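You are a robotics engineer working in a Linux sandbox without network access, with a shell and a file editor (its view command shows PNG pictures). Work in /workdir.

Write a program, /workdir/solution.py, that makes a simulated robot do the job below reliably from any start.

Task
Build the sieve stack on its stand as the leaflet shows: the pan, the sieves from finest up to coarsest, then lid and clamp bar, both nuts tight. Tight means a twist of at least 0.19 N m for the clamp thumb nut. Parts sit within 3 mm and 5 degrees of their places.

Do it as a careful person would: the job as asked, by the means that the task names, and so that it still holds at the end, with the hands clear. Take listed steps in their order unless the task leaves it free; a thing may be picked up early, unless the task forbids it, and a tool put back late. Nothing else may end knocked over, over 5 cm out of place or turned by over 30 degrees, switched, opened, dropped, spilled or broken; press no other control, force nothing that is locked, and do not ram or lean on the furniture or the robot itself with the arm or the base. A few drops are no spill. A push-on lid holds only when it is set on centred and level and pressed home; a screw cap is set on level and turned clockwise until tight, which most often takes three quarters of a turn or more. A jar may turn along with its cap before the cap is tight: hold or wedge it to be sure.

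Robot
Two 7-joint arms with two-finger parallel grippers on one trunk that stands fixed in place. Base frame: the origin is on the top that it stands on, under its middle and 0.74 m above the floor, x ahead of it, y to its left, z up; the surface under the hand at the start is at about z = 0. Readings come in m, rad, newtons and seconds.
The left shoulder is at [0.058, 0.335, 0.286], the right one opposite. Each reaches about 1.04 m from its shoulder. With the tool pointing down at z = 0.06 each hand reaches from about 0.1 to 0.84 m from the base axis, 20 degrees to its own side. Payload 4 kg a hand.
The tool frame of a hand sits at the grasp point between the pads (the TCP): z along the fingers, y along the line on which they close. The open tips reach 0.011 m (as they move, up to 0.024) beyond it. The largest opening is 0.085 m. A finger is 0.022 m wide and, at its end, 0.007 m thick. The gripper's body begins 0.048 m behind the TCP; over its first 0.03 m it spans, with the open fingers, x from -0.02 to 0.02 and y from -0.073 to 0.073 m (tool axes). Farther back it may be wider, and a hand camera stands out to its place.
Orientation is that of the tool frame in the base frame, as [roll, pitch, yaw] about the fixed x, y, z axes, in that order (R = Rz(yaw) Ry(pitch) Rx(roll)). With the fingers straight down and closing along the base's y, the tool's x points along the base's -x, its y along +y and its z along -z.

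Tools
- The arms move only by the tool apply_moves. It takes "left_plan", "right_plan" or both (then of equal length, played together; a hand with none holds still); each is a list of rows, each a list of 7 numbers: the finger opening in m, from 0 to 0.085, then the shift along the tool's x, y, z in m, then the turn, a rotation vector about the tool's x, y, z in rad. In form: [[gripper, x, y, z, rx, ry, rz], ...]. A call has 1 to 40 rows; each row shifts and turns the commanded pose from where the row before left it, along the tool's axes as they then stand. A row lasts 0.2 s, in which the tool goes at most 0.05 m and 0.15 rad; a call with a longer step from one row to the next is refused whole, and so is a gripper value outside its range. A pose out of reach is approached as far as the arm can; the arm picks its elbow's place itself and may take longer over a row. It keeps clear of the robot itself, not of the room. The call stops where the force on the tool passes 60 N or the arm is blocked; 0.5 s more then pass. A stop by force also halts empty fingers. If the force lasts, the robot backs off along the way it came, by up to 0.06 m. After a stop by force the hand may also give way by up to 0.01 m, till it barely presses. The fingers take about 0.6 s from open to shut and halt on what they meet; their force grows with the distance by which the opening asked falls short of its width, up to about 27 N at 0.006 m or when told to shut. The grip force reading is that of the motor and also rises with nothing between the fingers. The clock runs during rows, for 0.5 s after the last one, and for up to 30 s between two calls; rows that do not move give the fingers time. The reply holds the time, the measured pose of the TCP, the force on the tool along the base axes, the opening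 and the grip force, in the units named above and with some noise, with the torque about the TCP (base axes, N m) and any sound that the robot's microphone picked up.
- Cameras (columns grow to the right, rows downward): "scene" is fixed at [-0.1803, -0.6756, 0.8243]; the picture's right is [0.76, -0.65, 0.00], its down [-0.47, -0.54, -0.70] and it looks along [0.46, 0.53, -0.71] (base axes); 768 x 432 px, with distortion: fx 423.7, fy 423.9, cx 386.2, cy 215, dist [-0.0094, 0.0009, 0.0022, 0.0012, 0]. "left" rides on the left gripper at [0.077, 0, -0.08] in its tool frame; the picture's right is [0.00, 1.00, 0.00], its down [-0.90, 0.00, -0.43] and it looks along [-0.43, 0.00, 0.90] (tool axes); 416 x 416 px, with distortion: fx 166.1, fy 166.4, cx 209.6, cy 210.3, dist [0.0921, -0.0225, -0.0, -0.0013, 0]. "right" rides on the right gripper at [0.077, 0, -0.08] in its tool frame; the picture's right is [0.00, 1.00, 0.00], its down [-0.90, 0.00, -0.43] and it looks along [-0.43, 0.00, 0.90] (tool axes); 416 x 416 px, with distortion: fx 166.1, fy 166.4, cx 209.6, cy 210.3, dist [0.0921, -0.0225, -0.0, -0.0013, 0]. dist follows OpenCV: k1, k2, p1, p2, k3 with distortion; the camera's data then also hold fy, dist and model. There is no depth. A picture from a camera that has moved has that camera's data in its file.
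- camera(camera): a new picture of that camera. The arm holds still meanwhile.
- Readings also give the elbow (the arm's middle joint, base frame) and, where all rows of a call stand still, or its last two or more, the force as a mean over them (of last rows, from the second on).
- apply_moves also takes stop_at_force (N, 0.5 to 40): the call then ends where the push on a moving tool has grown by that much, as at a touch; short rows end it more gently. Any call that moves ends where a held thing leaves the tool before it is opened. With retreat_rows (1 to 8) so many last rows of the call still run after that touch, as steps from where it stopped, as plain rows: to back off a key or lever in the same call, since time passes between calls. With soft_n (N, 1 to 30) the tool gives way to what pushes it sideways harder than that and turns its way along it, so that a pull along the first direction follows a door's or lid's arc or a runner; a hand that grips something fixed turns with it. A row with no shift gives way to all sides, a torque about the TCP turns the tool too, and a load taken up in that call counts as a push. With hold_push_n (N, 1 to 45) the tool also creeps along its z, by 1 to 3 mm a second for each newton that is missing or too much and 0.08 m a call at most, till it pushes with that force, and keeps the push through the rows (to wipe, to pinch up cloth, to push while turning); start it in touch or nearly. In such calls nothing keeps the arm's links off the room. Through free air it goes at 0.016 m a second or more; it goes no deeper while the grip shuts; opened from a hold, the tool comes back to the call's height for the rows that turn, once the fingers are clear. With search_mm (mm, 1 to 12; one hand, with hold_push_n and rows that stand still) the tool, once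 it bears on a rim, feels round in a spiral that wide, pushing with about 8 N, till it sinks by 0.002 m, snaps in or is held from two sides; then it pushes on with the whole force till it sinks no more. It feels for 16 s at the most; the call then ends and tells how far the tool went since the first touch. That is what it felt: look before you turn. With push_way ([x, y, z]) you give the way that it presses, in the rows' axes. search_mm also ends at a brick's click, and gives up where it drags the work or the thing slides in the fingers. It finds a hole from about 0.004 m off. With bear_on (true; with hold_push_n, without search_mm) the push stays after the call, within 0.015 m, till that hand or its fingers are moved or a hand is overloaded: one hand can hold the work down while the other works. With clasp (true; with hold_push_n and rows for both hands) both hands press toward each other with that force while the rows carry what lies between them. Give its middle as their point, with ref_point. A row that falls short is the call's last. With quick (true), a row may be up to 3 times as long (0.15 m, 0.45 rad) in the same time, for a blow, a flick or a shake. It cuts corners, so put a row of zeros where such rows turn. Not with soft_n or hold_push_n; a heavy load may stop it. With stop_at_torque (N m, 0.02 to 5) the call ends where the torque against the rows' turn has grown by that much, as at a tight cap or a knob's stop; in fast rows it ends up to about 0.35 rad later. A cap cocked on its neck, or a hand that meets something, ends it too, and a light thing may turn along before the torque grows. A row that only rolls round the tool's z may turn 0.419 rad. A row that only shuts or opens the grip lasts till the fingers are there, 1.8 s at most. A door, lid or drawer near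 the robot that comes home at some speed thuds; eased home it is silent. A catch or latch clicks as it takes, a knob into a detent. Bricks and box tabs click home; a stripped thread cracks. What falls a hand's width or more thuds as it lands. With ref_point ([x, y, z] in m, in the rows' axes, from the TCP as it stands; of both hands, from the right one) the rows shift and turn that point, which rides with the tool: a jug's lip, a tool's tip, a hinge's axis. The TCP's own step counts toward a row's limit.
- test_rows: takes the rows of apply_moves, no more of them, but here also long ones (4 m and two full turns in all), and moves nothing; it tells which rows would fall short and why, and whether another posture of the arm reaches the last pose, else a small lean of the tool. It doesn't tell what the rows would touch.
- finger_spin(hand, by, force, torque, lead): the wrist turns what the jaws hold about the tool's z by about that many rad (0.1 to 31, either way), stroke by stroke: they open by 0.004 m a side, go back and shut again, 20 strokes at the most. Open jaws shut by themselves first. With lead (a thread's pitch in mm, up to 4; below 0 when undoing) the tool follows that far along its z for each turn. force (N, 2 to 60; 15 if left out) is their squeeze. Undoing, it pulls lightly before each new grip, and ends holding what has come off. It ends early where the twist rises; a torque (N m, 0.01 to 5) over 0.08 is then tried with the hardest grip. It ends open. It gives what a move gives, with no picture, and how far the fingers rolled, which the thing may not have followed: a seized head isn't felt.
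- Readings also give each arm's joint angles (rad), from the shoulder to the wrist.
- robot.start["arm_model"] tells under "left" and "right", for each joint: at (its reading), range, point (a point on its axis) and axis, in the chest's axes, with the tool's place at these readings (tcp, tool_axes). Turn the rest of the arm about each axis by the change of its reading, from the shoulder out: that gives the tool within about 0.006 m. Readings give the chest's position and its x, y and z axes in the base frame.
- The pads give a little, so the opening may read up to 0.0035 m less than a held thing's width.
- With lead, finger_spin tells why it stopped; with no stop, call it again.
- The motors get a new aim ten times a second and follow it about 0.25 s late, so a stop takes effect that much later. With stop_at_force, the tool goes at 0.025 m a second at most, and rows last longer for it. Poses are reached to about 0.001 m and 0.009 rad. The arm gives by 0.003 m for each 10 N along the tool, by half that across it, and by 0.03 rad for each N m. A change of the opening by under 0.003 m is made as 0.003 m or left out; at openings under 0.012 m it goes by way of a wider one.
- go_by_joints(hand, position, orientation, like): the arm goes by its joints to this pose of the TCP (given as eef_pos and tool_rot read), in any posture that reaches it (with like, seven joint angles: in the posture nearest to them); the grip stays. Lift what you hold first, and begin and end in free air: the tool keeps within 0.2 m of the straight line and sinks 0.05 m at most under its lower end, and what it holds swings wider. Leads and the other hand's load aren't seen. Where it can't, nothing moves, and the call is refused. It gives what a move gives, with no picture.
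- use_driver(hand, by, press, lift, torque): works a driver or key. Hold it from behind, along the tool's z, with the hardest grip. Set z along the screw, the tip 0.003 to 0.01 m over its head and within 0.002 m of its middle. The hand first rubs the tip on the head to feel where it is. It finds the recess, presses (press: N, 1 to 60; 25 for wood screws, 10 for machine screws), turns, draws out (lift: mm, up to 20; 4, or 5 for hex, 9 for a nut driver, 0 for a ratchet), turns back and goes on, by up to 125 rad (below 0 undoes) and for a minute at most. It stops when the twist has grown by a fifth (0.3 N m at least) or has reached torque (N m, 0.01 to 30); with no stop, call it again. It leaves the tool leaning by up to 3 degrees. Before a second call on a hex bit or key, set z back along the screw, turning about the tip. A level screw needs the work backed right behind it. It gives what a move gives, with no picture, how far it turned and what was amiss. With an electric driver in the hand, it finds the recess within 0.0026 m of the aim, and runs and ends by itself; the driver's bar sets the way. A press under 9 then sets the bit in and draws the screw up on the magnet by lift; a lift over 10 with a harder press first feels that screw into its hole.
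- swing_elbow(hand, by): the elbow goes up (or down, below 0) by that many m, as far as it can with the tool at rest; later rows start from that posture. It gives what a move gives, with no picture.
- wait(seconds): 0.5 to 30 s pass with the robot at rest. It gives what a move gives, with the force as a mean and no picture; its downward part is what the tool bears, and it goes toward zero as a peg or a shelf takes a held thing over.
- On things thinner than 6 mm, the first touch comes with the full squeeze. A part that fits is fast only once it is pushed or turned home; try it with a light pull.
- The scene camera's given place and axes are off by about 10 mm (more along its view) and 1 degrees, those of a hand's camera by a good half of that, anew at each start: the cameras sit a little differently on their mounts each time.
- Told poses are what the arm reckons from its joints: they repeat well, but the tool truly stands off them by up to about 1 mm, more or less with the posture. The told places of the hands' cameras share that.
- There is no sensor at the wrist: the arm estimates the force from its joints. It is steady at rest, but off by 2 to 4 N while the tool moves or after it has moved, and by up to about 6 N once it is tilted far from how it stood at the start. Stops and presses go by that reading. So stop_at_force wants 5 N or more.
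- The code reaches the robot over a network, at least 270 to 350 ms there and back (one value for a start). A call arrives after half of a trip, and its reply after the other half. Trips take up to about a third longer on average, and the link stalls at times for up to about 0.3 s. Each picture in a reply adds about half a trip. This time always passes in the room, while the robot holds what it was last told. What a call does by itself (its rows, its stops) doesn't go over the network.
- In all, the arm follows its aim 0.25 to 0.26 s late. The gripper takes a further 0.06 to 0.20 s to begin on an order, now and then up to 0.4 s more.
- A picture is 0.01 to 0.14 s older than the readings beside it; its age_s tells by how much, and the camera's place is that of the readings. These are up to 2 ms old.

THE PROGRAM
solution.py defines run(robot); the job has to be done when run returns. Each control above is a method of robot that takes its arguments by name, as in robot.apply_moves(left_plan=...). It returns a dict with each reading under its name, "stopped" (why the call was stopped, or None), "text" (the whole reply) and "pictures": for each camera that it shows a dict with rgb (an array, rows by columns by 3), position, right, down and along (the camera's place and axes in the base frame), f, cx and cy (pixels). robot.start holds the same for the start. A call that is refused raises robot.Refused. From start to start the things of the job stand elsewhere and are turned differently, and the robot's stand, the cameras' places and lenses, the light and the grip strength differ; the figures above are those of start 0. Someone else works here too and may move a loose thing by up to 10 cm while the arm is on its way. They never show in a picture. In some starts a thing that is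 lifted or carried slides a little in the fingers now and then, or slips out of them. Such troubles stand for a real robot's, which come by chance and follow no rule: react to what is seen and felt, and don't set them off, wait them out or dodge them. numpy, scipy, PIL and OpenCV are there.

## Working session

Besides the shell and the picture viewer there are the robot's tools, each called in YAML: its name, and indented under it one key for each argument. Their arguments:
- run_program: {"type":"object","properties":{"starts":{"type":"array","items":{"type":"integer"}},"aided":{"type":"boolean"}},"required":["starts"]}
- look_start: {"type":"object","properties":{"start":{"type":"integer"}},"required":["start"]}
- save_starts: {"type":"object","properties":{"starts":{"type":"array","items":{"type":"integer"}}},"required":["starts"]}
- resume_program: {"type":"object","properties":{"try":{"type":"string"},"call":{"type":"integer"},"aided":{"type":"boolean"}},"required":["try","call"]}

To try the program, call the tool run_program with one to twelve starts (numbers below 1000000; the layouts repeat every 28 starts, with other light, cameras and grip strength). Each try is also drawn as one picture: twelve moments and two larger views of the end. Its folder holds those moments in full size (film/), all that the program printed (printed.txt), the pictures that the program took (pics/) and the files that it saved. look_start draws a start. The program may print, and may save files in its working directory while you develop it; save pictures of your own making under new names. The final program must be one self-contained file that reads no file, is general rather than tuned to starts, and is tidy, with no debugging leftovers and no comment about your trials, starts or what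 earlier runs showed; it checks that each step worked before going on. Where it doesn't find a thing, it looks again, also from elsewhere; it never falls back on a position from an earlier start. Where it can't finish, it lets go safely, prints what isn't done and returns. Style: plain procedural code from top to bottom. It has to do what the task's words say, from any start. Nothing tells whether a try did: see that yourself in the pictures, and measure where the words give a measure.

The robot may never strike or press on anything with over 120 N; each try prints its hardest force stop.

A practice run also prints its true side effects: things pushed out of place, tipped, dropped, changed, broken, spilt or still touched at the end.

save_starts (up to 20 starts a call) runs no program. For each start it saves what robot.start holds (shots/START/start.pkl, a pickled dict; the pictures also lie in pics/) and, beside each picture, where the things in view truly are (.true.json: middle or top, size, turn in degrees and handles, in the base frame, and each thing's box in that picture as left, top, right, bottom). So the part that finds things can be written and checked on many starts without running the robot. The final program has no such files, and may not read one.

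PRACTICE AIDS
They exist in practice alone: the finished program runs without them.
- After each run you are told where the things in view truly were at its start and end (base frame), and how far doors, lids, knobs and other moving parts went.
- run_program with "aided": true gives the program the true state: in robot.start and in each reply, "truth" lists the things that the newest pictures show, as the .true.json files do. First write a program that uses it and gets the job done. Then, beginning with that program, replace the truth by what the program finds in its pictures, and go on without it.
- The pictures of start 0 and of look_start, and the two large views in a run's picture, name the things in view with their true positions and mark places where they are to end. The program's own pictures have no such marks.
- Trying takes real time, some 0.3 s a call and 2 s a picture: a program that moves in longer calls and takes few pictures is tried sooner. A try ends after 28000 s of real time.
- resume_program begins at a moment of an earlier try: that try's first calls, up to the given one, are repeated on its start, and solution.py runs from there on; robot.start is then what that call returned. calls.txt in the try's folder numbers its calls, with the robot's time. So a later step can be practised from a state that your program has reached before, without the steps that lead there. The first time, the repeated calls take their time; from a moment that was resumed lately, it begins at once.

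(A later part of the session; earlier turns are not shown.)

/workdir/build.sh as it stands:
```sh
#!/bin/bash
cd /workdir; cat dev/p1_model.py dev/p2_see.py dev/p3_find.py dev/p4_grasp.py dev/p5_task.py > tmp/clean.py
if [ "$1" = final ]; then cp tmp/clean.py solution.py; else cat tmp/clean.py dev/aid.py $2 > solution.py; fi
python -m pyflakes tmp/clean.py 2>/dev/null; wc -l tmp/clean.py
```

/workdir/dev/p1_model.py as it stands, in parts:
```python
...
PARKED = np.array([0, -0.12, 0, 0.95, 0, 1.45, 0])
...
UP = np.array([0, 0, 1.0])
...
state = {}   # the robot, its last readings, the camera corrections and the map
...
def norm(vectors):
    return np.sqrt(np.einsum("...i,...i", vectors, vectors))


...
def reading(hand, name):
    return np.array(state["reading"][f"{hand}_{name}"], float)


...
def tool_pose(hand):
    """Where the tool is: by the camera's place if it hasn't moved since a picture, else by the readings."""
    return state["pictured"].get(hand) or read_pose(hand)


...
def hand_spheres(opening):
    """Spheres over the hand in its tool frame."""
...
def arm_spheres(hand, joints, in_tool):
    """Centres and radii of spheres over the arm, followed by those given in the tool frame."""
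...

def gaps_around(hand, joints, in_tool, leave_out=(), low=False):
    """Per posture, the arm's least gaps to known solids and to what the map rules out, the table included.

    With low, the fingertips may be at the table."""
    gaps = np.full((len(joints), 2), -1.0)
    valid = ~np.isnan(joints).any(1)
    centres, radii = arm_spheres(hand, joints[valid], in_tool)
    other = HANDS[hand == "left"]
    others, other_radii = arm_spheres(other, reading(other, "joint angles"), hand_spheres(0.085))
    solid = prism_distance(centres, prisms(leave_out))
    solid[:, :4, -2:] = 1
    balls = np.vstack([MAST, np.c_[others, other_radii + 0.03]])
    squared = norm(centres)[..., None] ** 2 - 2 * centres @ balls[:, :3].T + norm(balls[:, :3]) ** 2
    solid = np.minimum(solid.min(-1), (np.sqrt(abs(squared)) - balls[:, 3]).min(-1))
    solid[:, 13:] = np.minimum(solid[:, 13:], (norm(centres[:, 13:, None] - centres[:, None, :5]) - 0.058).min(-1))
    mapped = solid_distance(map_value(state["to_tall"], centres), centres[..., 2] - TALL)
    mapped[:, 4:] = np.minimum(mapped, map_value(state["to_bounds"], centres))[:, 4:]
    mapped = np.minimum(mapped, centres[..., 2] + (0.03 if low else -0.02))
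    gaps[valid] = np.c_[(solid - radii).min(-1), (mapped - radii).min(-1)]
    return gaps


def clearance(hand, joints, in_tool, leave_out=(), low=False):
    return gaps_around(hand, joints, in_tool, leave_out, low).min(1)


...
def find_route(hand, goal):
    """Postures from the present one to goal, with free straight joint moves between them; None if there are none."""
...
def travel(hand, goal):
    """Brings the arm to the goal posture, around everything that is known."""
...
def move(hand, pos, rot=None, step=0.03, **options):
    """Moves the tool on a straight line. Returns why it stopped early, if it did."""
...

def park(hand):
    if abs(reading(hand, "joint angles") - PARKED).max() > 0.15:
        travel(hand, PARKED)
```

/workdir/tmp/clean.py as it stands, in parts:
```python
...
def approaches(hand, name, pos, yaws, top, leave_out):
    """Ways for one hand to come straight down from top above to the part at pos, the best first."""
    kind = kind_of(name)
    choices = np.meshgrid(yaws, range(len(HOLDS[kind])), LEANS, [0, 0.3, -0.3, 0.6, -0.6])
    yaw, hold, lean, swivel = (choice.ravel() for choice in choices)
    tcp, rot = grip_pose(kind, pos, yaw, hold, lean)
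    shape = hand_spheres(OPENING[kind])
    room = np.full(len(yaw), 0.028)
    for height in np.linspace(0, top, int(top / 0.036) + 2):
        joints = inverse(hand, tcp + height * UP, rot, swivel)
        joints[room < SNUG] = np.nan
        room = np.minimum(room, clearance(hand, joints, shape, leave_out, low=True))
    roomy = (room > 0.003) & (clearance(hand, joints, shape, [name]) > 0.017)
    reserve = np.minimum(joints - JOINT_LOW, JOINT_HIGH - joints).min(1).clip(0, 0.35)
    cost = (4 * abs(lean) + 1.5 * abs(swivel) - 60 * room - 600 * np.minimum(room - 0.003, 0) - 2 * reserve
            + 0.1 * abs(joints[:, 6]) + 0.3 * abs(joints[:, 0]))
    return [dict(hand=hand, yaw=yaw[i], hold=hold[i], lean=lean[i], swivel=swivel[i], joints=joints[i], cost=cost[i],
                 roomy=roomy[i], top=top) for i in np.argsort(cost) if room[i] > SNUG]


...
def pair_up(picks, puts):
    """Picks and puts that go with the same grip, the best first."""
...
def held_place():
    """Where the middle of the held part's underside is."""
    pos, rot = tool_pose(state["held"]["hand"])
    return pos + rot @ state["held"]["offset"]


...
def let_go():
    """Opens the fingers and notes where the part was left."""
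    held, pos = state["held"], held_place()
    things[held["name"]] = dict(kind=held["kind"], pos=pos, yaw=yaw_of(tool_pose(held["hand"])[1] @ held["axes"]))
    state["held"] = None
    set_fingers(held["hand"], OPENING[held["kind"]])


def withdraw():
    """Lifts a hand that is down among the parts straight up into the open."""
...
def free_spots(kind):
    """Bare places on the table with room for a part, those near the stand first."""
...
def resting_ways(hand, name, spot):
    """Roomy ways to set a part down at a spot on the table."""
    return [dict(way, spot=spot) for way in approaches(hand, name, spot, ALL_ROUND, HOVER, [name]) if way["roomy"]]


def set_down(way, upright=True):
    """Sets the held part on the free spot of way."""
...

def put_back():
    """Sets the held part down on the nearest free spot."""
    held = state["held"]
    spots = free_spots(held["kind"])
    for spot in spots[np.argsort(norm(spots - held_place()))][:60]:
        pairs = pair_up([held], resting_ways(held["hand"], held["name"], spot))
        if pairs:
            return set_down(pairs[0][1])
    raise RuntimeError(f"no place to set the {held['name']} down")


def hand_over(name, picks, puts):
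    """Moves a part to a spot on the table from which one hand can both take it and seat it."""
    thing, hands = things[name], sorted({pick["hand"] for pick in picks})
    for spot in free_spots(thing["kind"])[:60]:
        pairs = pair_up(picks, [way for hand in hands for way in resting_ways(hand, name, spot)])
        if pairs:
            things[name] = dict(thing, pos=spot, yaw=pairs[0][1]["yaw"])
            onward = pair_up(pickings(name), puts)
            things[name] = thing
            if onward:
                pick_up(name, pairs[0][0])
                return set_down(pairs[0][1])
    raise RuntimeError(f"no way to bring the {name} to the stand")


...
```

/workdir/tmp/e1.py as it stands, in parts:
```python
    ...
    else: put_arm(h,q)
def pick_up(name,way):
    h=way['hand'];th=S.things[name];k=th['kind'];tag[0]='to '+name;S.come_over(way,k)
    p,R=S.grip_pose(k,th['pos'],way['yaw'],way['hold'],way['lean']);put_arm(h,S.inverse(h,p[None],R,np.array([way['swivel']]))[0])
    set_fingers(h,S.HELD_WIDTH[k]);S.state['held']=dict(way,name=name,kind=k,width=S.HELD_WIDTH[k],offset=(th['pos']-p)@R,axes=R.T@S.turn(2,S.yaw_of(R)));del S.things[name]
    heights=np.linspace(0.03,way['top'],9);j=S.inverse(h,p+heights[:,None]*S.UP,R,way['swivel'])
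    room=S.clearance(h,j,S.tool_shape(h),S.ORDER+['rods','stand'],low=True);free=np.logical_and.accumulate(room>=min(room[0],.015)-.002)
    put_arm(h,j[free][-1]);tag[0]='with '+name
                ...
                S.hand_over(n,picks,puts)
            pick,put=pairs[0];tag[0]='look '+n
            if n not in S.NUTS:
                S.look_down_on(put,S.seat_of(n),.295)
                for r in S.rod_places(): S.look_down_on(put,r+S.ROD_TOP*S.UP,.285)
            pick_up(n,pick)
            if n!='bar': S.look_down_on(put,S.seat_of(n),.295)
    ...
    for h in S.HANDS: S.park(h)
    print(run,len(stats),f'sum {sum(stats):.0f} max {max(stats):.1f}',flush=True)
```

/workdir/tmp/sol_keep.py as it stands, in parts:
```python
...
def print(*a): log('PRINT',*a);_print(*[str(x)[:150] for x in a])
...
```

```bash
cd /workdir/tmp; export OMP_NUM_THREADS=1 OPENBLAS_NUM_THREADS=1; cat > e3.py <<'E'
import sys
src=open('e1.py').read()
src=src.replace("pick,put=pairs[0];","pick,put=pairs[0]\n            if n=='lid':\n                for w in picks[:12]: print({k:(np.round(v,2) if k!='hand' else v) for k,v in w.items() if k not in('joints','top','hold')})\n                print(sorted({(w['hand'],w['lean']) for w in puts}),len(picks),pick['hand'],pick['lean'],S.reading('left','eef_pos'),S.reading('right','eef_pos'))\n            ")
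exec(src)
E
python e3.py 017_start27 | sed 's/np.float64//g'
```

```text
Traceback (most recent call last):
numpy._core._exceptions._UFuncOutputCastingError: Cannot cast ufunc 'multiply' output from dtype('float64') to dtype('bool') with casting rule 'same_kind'

During handling of the above exception, another exception occurred:

Traceback (most recent call last):
  File "/workdir/tmp/e3.py", line 4, in <module>
    exec(src)
    ~~~~^^^^^
  File "<string>", line 55, in <module>
numpy._core._exceptions._UFuncOutputCastingError: Cannot cast ufunc 'multiply' output from dtype('float64') to dtype('bool') with casting rule 'same_kind'
```

```bash
cd /workdir/tmp; export OMP_NUM_THREADS=1 OPENBLAS_NUM_THREADS=1; sed -i "s/np.round(v,2) if k!='hand'/round(float(v),2) if k!='hand'/" e3.py; python e3.py 017_start27 | sed 's/np.float64//g'
```

```text
{'hand': 'left', 'yaw': 2.36, 'lean': -0.2, 'swivel': 0.0, 'cost': 0.29, 'roomy': 0.0}
{'hand': 'left', 'yaw': 5.5, 'lean': 0.2, 'swivel': 0.0, 'cost': 0.35, 'roomy': 0.0}
{'hand': 'left', 'yaw': 2.62, 'lean': -0.2, 'swivel': 0.0, 'cost': 0.64, 'roomy': 0.0}
{'hand': 'left', 'yaw': 5.76, 'lean': 0.2, 'swivel': 0.0, 'cost': 0.74, 'roomy': 0.0}
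{'hand': 'left', 'yaw': 2.09, 'lean': -0.2, 'swivel': 0.0, 'cost': 0.81, 'roomy': 0.0}
{'hand': 'left', 'yaw': 5.24, 'lean': 0.2, 'swivel': 0.0, 'cost': 0.81, 'roomy': 0.0}
{'hand': 'left', 'yaw': 2.36, 'lean': -0.2, 'swivel': 0.3, 'cost': 0.95, 'roomy': 0.0}
{'hand': 'left', 'yaw': 2.09, 'lean': -0.2, 'swivel': 0.3, 'cost': 1.07, 'roomy': 0.0}
{'hand': 'left', 'yaw': 5.5, 'lean': 0.2, 'swivel': 0.3, 'cost': 1.09, 'roomy': 0.0}
{'hand': 'left', 'yaw': 5.24, 'lean': 0.2, 'swivel': 0.3, 'cost': 1.16, 'roomy': 0.0}
{'hand': 'left', 'yaw': 5.5, 'lean': 0.2, 'swivel': -0.3, 'cost': 1.53, 'roomy': 0.0}
{'hand': 'left', 'yaw': 2.36, 'lean': -0.2, 'swivel': -0.3, 'cost': 1.58, 'roomy': 0.0}
[('right', (-0.8)), ('right', (-0.6)), ('right', (-0.4)), ('right', (-0.2)), ('right', (0.0)), ('right', (0.2)), ('right', (0.4)), ('right', (0.6)), ('right', (0.8))] 32 right 0.2 [0.4764 0.33   0.7141] [0.3709 0.0215 0.3   ]
   slow to lid right 8s 5
   slow with lid right 10s 5
017_start27 74 sum 19 max 10.2
```

```bash
cd /workdir; for d in runs/01[678]_*; do echo -n "$(basename $d) ho $(grep -c 'hand_over' $d/log.txt) : "; grep ' pick_up ' $d/log.txt | sed -E 's/.* (left|right) hold.*/\1/' | cut -c1 | tr -d '\n'; echo " $(tail -1 $d/log.txt | cut -c1-14)"; done
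```

```text
016_start0 ho 1 : rrrrrrrrrrrrrr  1675.1 #730 P
016_start11 ho 0 :    137.8 #45 su
016_start13 ho 0 :    104.0 #36 su
016_start18 ho 0 : rrrrrrrrrrrrrr  2247.5 #957 P
016_start22 ho 0 : lllllllll ll lll  1674.1 #743 P
016_start26 ho 0 : rrrrrrrrrrrrr  1757.5 #851 P
016_start7 ho 0 : rrrrrrrrrrrrr  1841.0 #697 P
016_start9 ho 2 :  rrrrrrrrrrrrrrrr  1976.3 #961 P
017_start10 ho 1 : rrrrrrrrrrrrrrr  1686.7 #810 P
017_start11 ho 1 : rrrr rrrrrrrrrr  1630.1 #750 P
017_start13 ho 0 : rrrrrrrrrrr rr  1708.1 #799 P
017_start15 ho 1 : rrrrrrrrrrrrrr  1563.3 #708 P
017_start16 ho 0 : rrrrrrr rrrrrr  1674.1 #747 P
017_start24 ho 0 : rrrrrrrrrrrrr  1667.8 #735 P
017_start25 ho 1 :  rrrrrrrrrrrrrr  1633.3 #791 P
017_start27 ho 1 : rr lll lllllrrrr  1637.1 #718 P
018_start30 ho 0 : rrrrrrrrrrrrrr  1605.4 #748 P
018_start31 ho 1 : rrrrrrrrrrrrrrr rrrrr  r   1642.2 #968 P
018_start32 ho 0 : rrrrrrrrrrrrr  1630.4 #732 P
018_start34 ho 0 : rrrrrrrrrrrrrrl  1751.1 #826 P
018_start36 ho 0 : rrrrrrrrrrrrr  1624.8 #760 P
018_start40 ho 0 : rrrrrrrrrrrrr  1553.6 #697 P
018_start42 ho 2 : rrrrrlllllll lll  1803.0 #831 P
018_start45 ho 0 : rrrrrrrrrrrrrr  1607.5 #728 P
```

```bash
cd /workdir && python - <<'E'
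p='dev/p1_model.py';s=open(p).read()
s=s.replace('''def gaps_around(hand, joints, in_tool, leave_out=(), low=False):
    """Per posture, the arm's least gaps to known solids and to what the map rules out, the table included.

    With low, the fingertips may be at the table."""''','''def gaps_around(hand, joints, in_tool, leave_out=(), low=False, alone=False):
    """Per posture, the arm's least gaps to known solids and to what the map rules out, the table included.

    With low, the fingertips may be at the table. With alone, the other arm is taken to be parked."""''')
s=s.replace('''arm_spheres(other, reading(other, "joint angles"), hand_spheres(0.085))
    solid''','''arm_spheres(other, PARKED if alone else reading(other, "joint angles"), hand_spheres(0.085))
    solid''')
s=s.replace('''def clearance(hand, joints, in_tool, leave_out=(), low=False):
    return gaps_around(hand, joints, in_tool, leave_out, low).min(1)''','''def clearance(hand, joints, in_tool, leave_out=(), **options):
    return gaps_around(hand, joints, in_tool, leave_out, **options).min(1)''')
s=s.replace('''def park(hand):
    if abs(reading(hand, "joint angles") - PARKED).max() > 0.15:
        travel(hand, PARKED)''','''def is_parked(hand):
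    return abs(reading(hand, "joint angles") - PARKED).max() < 0.15


def park(hand):
    if not is_parked(hand):
        travel(hand, PARKED)''')
open(p,'w').write(s)
p='dev/p4_grasp.py';s=open(p).read()
s=s.replace("clearance(hand, joints, shape, leave_out, low=True))","clearance(hand, joints, shape, leave_out, low=True, alone=True))")
s=s.replace("(clearance(hand, joints, shape, [name]) > 0.017)","(clearance(hand, joints, shape, [name], alone=True) > 0.017)")
s=s.replace("+ 0.1 * abs(joints[:, 6]) + 0.3 * abs(joints[:, 0]))","+ 0.1 * abs(joints[:, 6]) + 0.3 * abs(joints[:, 0]) + 0.6 * is_parked(hand))")
open(p,'w').write(s)
p='dev/p5_task.py';s=open(p).read()
old=s[s.index('def put_back():'):s.index('def hand_over(')]
new='''def put_back():
    """Sets the held part down on the nearest free spot or, if there is no way to one, straight below."""
    held = state["held"]
    hand, spots = held["hand"], free_spots(held["kind"])
    spots = spots[np.argsort(norm(spots - held_place()))][:60]
    pairs = next(filter(None, (pair_up([held], resting_ways(hand, held["name"], spot)) for spot in spots)), None)
    if pairs and find_route(hand, pairs[0][1]["joints"]) is not None:
        return set_down(pairs[0][1])
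    state["low"] = hand
    move(hand, tool_pose(hand)[0] - (held_place()[2] + 0.008) * UP, step=0.005, stop_at_force=6)
    let_go()
    withdraw()


'''
s=s.replace(old,new)
open(p,'w').write(s)
E
./build.sh dev; awk 'length>120' tmp/clean.py; cd tmp; export OMP_NUM_THREADS=1 OPENBLAS_NUM_THREADS=1
sed -i "s/^def pick_up(name,way):/HS=[]\ndef pick_up(name,way):\n    HS.append(way['hand'][0]+(str(way['lean']) if way['lean'] else '')+('' if way['roomy'] else '!'))/; s/print(run,len(stats),f'sum {sum(stats):.0f} max {max(stats):.1f}',flush=True)/print(run,len(stats),f'sum {sum(stats):.0f} max {max(stats):.1f}',*HS,flush=True);HS.clear()/" e1.py
R="016_start7 016_start18 016_start22 016_start26 017_start11 017_start16 017_start27 015_start1 016_start9 016_start0 018_start42 018_start31 017_start25"
(for s in 0 1; do SEED=$s python e1.py $R; done > e1a.txt 2>&1 &) ; for s in 3 4; do SEED=$s timeout 280 python e1.py $R; done > e1b.txt 2>&1; sleep 15; cat e1a.txt e1b.txt
```

```text
1746 tmp/clean.py
016_start7 75 sum 5 max 1.9 r0.2 r r l l r r r r r-0.2 r r l
016_start18 77 sum 4 max 1.8 l-0.2 l l l l r r r r l-0.2 l-0.2 r r r
016_start22 74 sum 1 max 0.0 l0.8 l l0.2 l l r r0.2 r r l l0.4! l l
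016_start26 75 sum 5 max 3.8 r0.6 r l0.2 l l r r r r l0.2! l-0.2 l l
017_start11 77 sum 1 max 0.1 r0.8 r l0.2 l l l r r r r r-0.2 l l l
017_start16 74 sum 4 max 1.9 r0.2 r l l l r r r r r0.2 r0.2 r r
017_start27 78 sum 3 max 1.6 r0.2 r r l l r r r r l-0.2! r-0.4 r r r
015_start1 74 sum 5 max 1.9 l-0.4 l l l l r r r r r r r l-0.2
016_start9 74 sum 1 max 0.1 r r r r r l l l l l r0.6! r r
016_start0 76 sum 1 max 0.0 r r r r l l l l l l-0.2 r-0.2 r r r-0.4!
018_start42 76 sum 1 max 0.2 l r r l l l l l l l l l l l-0.2
018_start31 74 sum 1 max 0.1 r r r l-0.2 l l l l l l l-0.4 l-0.2 r-0.4
017_start25 75 sum 1 max 0.1 r r r r l l l l l l l-0.2 l l l
016_start7 75 sum 5 max 2.4 r0.4 r l0.2 l l l l l l r-0.2 r r l
016_start18 77 sum 3 max 1.1 l0.4 l l l l r r r r l-0.2 l-0.2 r r r
016_start22 75 sum 1 max 0.0 l0.8 l l-0.4 l l r r0.2 r r l l-0.4! l r
   ERR lid [-0.117  0.006  0.   ] no way to bring the lid to the stand
016_start26 68 sum 1 max 0.3 r0.4 r l l l r r r r r-0.2 r r
017_start11 77 sum 1 max 0.1 r0.8 r l0.4 l l l r0.2 r r r0.2 r-0.2 l l l
017_start16 74 sum 6 max 3.0 r0.2 r l l l r r r r r r0.2 r r
017_start27 74 sum 1 max 0.4 r0.2 r l l l r r r r r-0.2 r r r
015_start1 74 sum 5 max 2.6 l-0.4 l l l l r r r r r r r l-0.4
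016_start9 73 sum 1 max 0.1 r r r r r l l l l l-0.2 l0.2 l l
016_start0 76 sum 1 max 0.0 r r r r l l l l l l-0.2 r-0.2 r r r
018_start42 73 sum 1 max 0.0 r r r l l l l l l l l l l-0.2
018_start31 74 sum 1 max 0.0 r r r l-0.2 l l l0.2 l l l l l-0.2 r0.2
   ERR bar [ 0.303 -0.038  0.   ] no way to bring the bar to the stand
017_start25 68 sum 1 max 0.0 r r r r l l l l l l-0.2 l l
016_start7 74 sum 7 max 3.5 r0.4 r l l l r r r r r0.2 r r r-0.2
016_start18 77 sum 3 max 1.3 l-0.2 l l l l r r r r l l-0.2 r r r
016_start22 75 sum 1 max 0.0 l0.8 l l0.2 l l r r r r l l r r
016_start26 74 sum 1 max 0.4 r0.4 r r-0.4 l l l r r r r-0.4 r0.2 r r
017_start11 75 sum 1 max 0.1 r0.8 r r0.6 l l l r r r r r r l
017_start16 74 sum 4 max 1.8 r0.2 r l0.4 l l r r r r r0.2 r r r
017_start27 79 sum 3 max 0.9 r0.2 r r l l r r r r l-0.2! r-0.4 r l l
015_start1 74 sum 7 max 4.8 l-0.4 l l l l r r r r r r r l-0.2
016_start9 74 sum 1 max 0.1 r r r r l l l l l l r0.6! r r-0.4!
016_start0 76 sum 1 max 0.1 r r r r l l l l l l-0.4 r-0.2 r r-0.2 r-0.2!
018_start42 74 sum 1 max 0.0 l r r l l l l l l l l l l-0.4
018_start31 74 sum 1 max 0.0 r r r r0.4 r r l l l l l l-0.2 r-0.4
017_start25 73 sum 1 max 0.1 r r r r l l l l l l l l l
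016_start7 74 sum 4 max 2.3 r0.2 r r l l r r r r r-0.2 r r r
016_start18 74 sum 2 max 1.2 l-0.2 l l l l r r r r l-0.2 l l l
016_start22 75 sum 1 max 0.0 l0.6 l l0.2 l l r r r r l l0.4! r r
016_start26 76 sum 3 max 1.7 r0.4 r r0.6 l l r r r r l0.2! l-0.2 l r
017_start11 77 sum 1 max 0.1 r0.8 r r0.4 l l l r r r r r-0.2 l l l
017_start16 75 sum 3 max 1.6 r0.2 r l0.4 l l r r r r r0.2 l0.6 l l
017_start27 74 sum 4 max 1.8 r0.4 r r l l r r r r r-0.2! r-0.4 r r
015_start1 74 sum 7 max 4.0 l-0.4 l l l l r r r r r0.2 r r l-0.2
016_start9 74 sum 1 max 0.0 r r r r r l l l l l r0.6! r r
016_start0 76 sum 1 max 0.1 r r r r l l l l l l-0.2 r-0.2 r r r-0.2
018_start42 75 sum 1 max 0.1 r r r l l l l l l l l-0.2 l l l-0.2
018_start31 74 sum 1 max 0.0 r r r l l l l l l l l l r-0.4
017_start25 75 sum 1 max 0.1 r r r r l l l l l l l-0.2 l l l
```

```bash
cd /workdir; grep -h "PRINT\|find_again" runs/01[45678]_*/log.txt | grep -v "stack is built" | sed -E 's/^ *[0-9.]+ #[0-9]+ //' | cut -c1-90 | sort | uniq -c | sort -rn | head -70
```

```text
     11 PRINT the first nut doesn't show where it should in the fingers; trying again
      9 PRINT no way to bring the bar to the stand; trying again
      9 PRINT no free way for the right arm; trying again
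      7 find_again RAISED couldn't find the green again
      7 PRINT the stand has been moved; trying again
      6 PRINT no way to bring the second nut to the stand; trying again
      6 PRINT couldn't find the green again; trying again
      3 find_again RAISED couldn't find the second nut again
      3 PRINT the second nut doesn't show where it should in the fingers; trying again
      3 PRINT the lid doesn't sit right; trying again
      3 PRINT the bar slipped out of the fingers; trying again
      2 find_again bar [0.1771 0.0005 0.    ] cpu 0.6
      2 PRINT the yellow isn't where it was seen; trying again
      2 PRINT the second nut sticks on its rod; trying again
      2 PRINT the second nut found nothing to rest on; trying again
      2 PRINT the pan isn't where it was seen; trying again
      2 PRINT the fingers shut to 0.0000 m on the second nut; trying again
      2 PRINT couldn't find the second nut again; trying again
      2 PRINT a rod doesn't show where it should; trying again
      1 find_again yellow [0.5983 0.1334 0.    ] cpu 0.6
      1 find_again yellow [ 0.3381 -0.3498  0.    ] cpu 0.6
      1 find_again white [0.0713 0.1001 0.    ] cpu 0.8
      1 find_again second nut [0.2178 0.4007 0.    ] cpu 0.5
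      1 find_again second nut [ 0.4968 -0.1597  0.    ] cpu 1.1
      1 find_again second nut [ 0.3822 -0.2001  0.    ] cpu 0.5
      1 find_again second nut [ 0.382 -0.201  0.   ] cpu 0.5
      1 find_again second nut [ 0.382  -0.2012  0.    ] cpu 1.1
      1 find_again second nut [ 0.3804 -0.2     0.    ] cpu 0.5
      1 find_again second nut [ 0.3803 -0.1988  0.    ] cpu 0.5
      1 find_again second nut [ 0.379  -0.1931  0.    ] cpu 0.6
      1 find_again second nut [ 0.3769 -0.1858  0.    ] cpu 0.5
      1 find_again second nut [ 0.3428 -0.1652  0.    ] cpu 0.5
      1 find_again red [0.646  0.0087 0.    ] cpu 0.5
      1 find_again pan [ 0.4788 -0.53    0.    ] cpu 0.6
      1 find_again pan [ 0.2796 -0.505   0.    ] cpu 0.7
      1 find_again orange [ 0.6084 -0.1251  0.    ] cpu 0.5
      1 find_again orange [ 0.5896 -0.1421  0.    ] cpu 0.9
      1 find_again lid [0.2187 0.5044 0.    ] cpu 0.6
      1 find_again lid [-0.1574 -0.0751  0.    ] cpu 0.5
      1 find_again lid [-0.157  -0.0747  0.    ] cpu 0.5
      1 find_again lid [-0.1431 -0.082   0.    ] cpu 1.3
      1 find_again lid [-0.1424 -0.0794  0.    ] cpu 1.4
      1 find_again lid [-0.1391 -0.0801  0.    ] cpu 5.4
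      1 find_again lid [-0.1388 -0.0791  0.    ] cpu 1.1
      1 find_again lid [-0.1354 -0.0728  0.    ] cpu 0.9
      1 find_again lid [-0.1353 -0.0729  0.    ] cpu 2.3
      1 find_again lid [-0.1133 -0.1814  0.    ] cpu 1.4
      1 find_again green [ 0.3349 -0.3574  0.    ] cpu 0.6
      1 find_again first nut [0.3784 0.163  0.    ] cpu 0.5
      1 find_again first nut [ 0.2    -0.3197  0.    ] cpu 0.6
      1 find_again blue [0.3088 0.3994 0.    ] cpu 0.5
      1 find_again black [0.4369 0.1859 0.    ] cpu 1.0
      1 find_again black [0.1154 0.1815 0.    ] cpu 0.6
      1 find_again bar [0.4033 0.3816 0.    ] cpu 0.5
      1 find_again bar [0.2989 0.2806 0.    ] cpu 2.8
      1 find_again bar [0.1775 0.0008 0.    ] cpu 0.6
      1 find_again bar [0.1771 0.001  0.    ] cpu 0.6
      1 find_again bar [0.1771 0.0004 0.    ] cpu 0.6
      1 find_again bar [0.177  0.0011 0.    ] cpu 0.6
      1 find_again bar [0.177  0.0004 0.    ] cpu 0.6
      1 find_again bar [0.1769 0.001  0.    ] cpu 0.6
      1 find_again bar [0.1766 0.0009 0.    ] cpu 0.6
      1 find_again bar [ 0.4448 -0.0686  0.    ] cpu 0.5
      1 find_again bar [ 0.2902 -0.0025  0.    ] cpu 0.5
      1 find_again bar [ 0.2606 -0.0028  0.    ] cpu 0.6
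      1 PRINT the white isn't where it was seen; trying again
      1 PRINT the second nut slipped out of the fingers; trying again
      1 PRINT the second nut doesn't sit right; trying again
      1 PRINT the second nut doesn't run down its rod; trying again
      1 PRINT the red slipped out of the fingers; trying again
```

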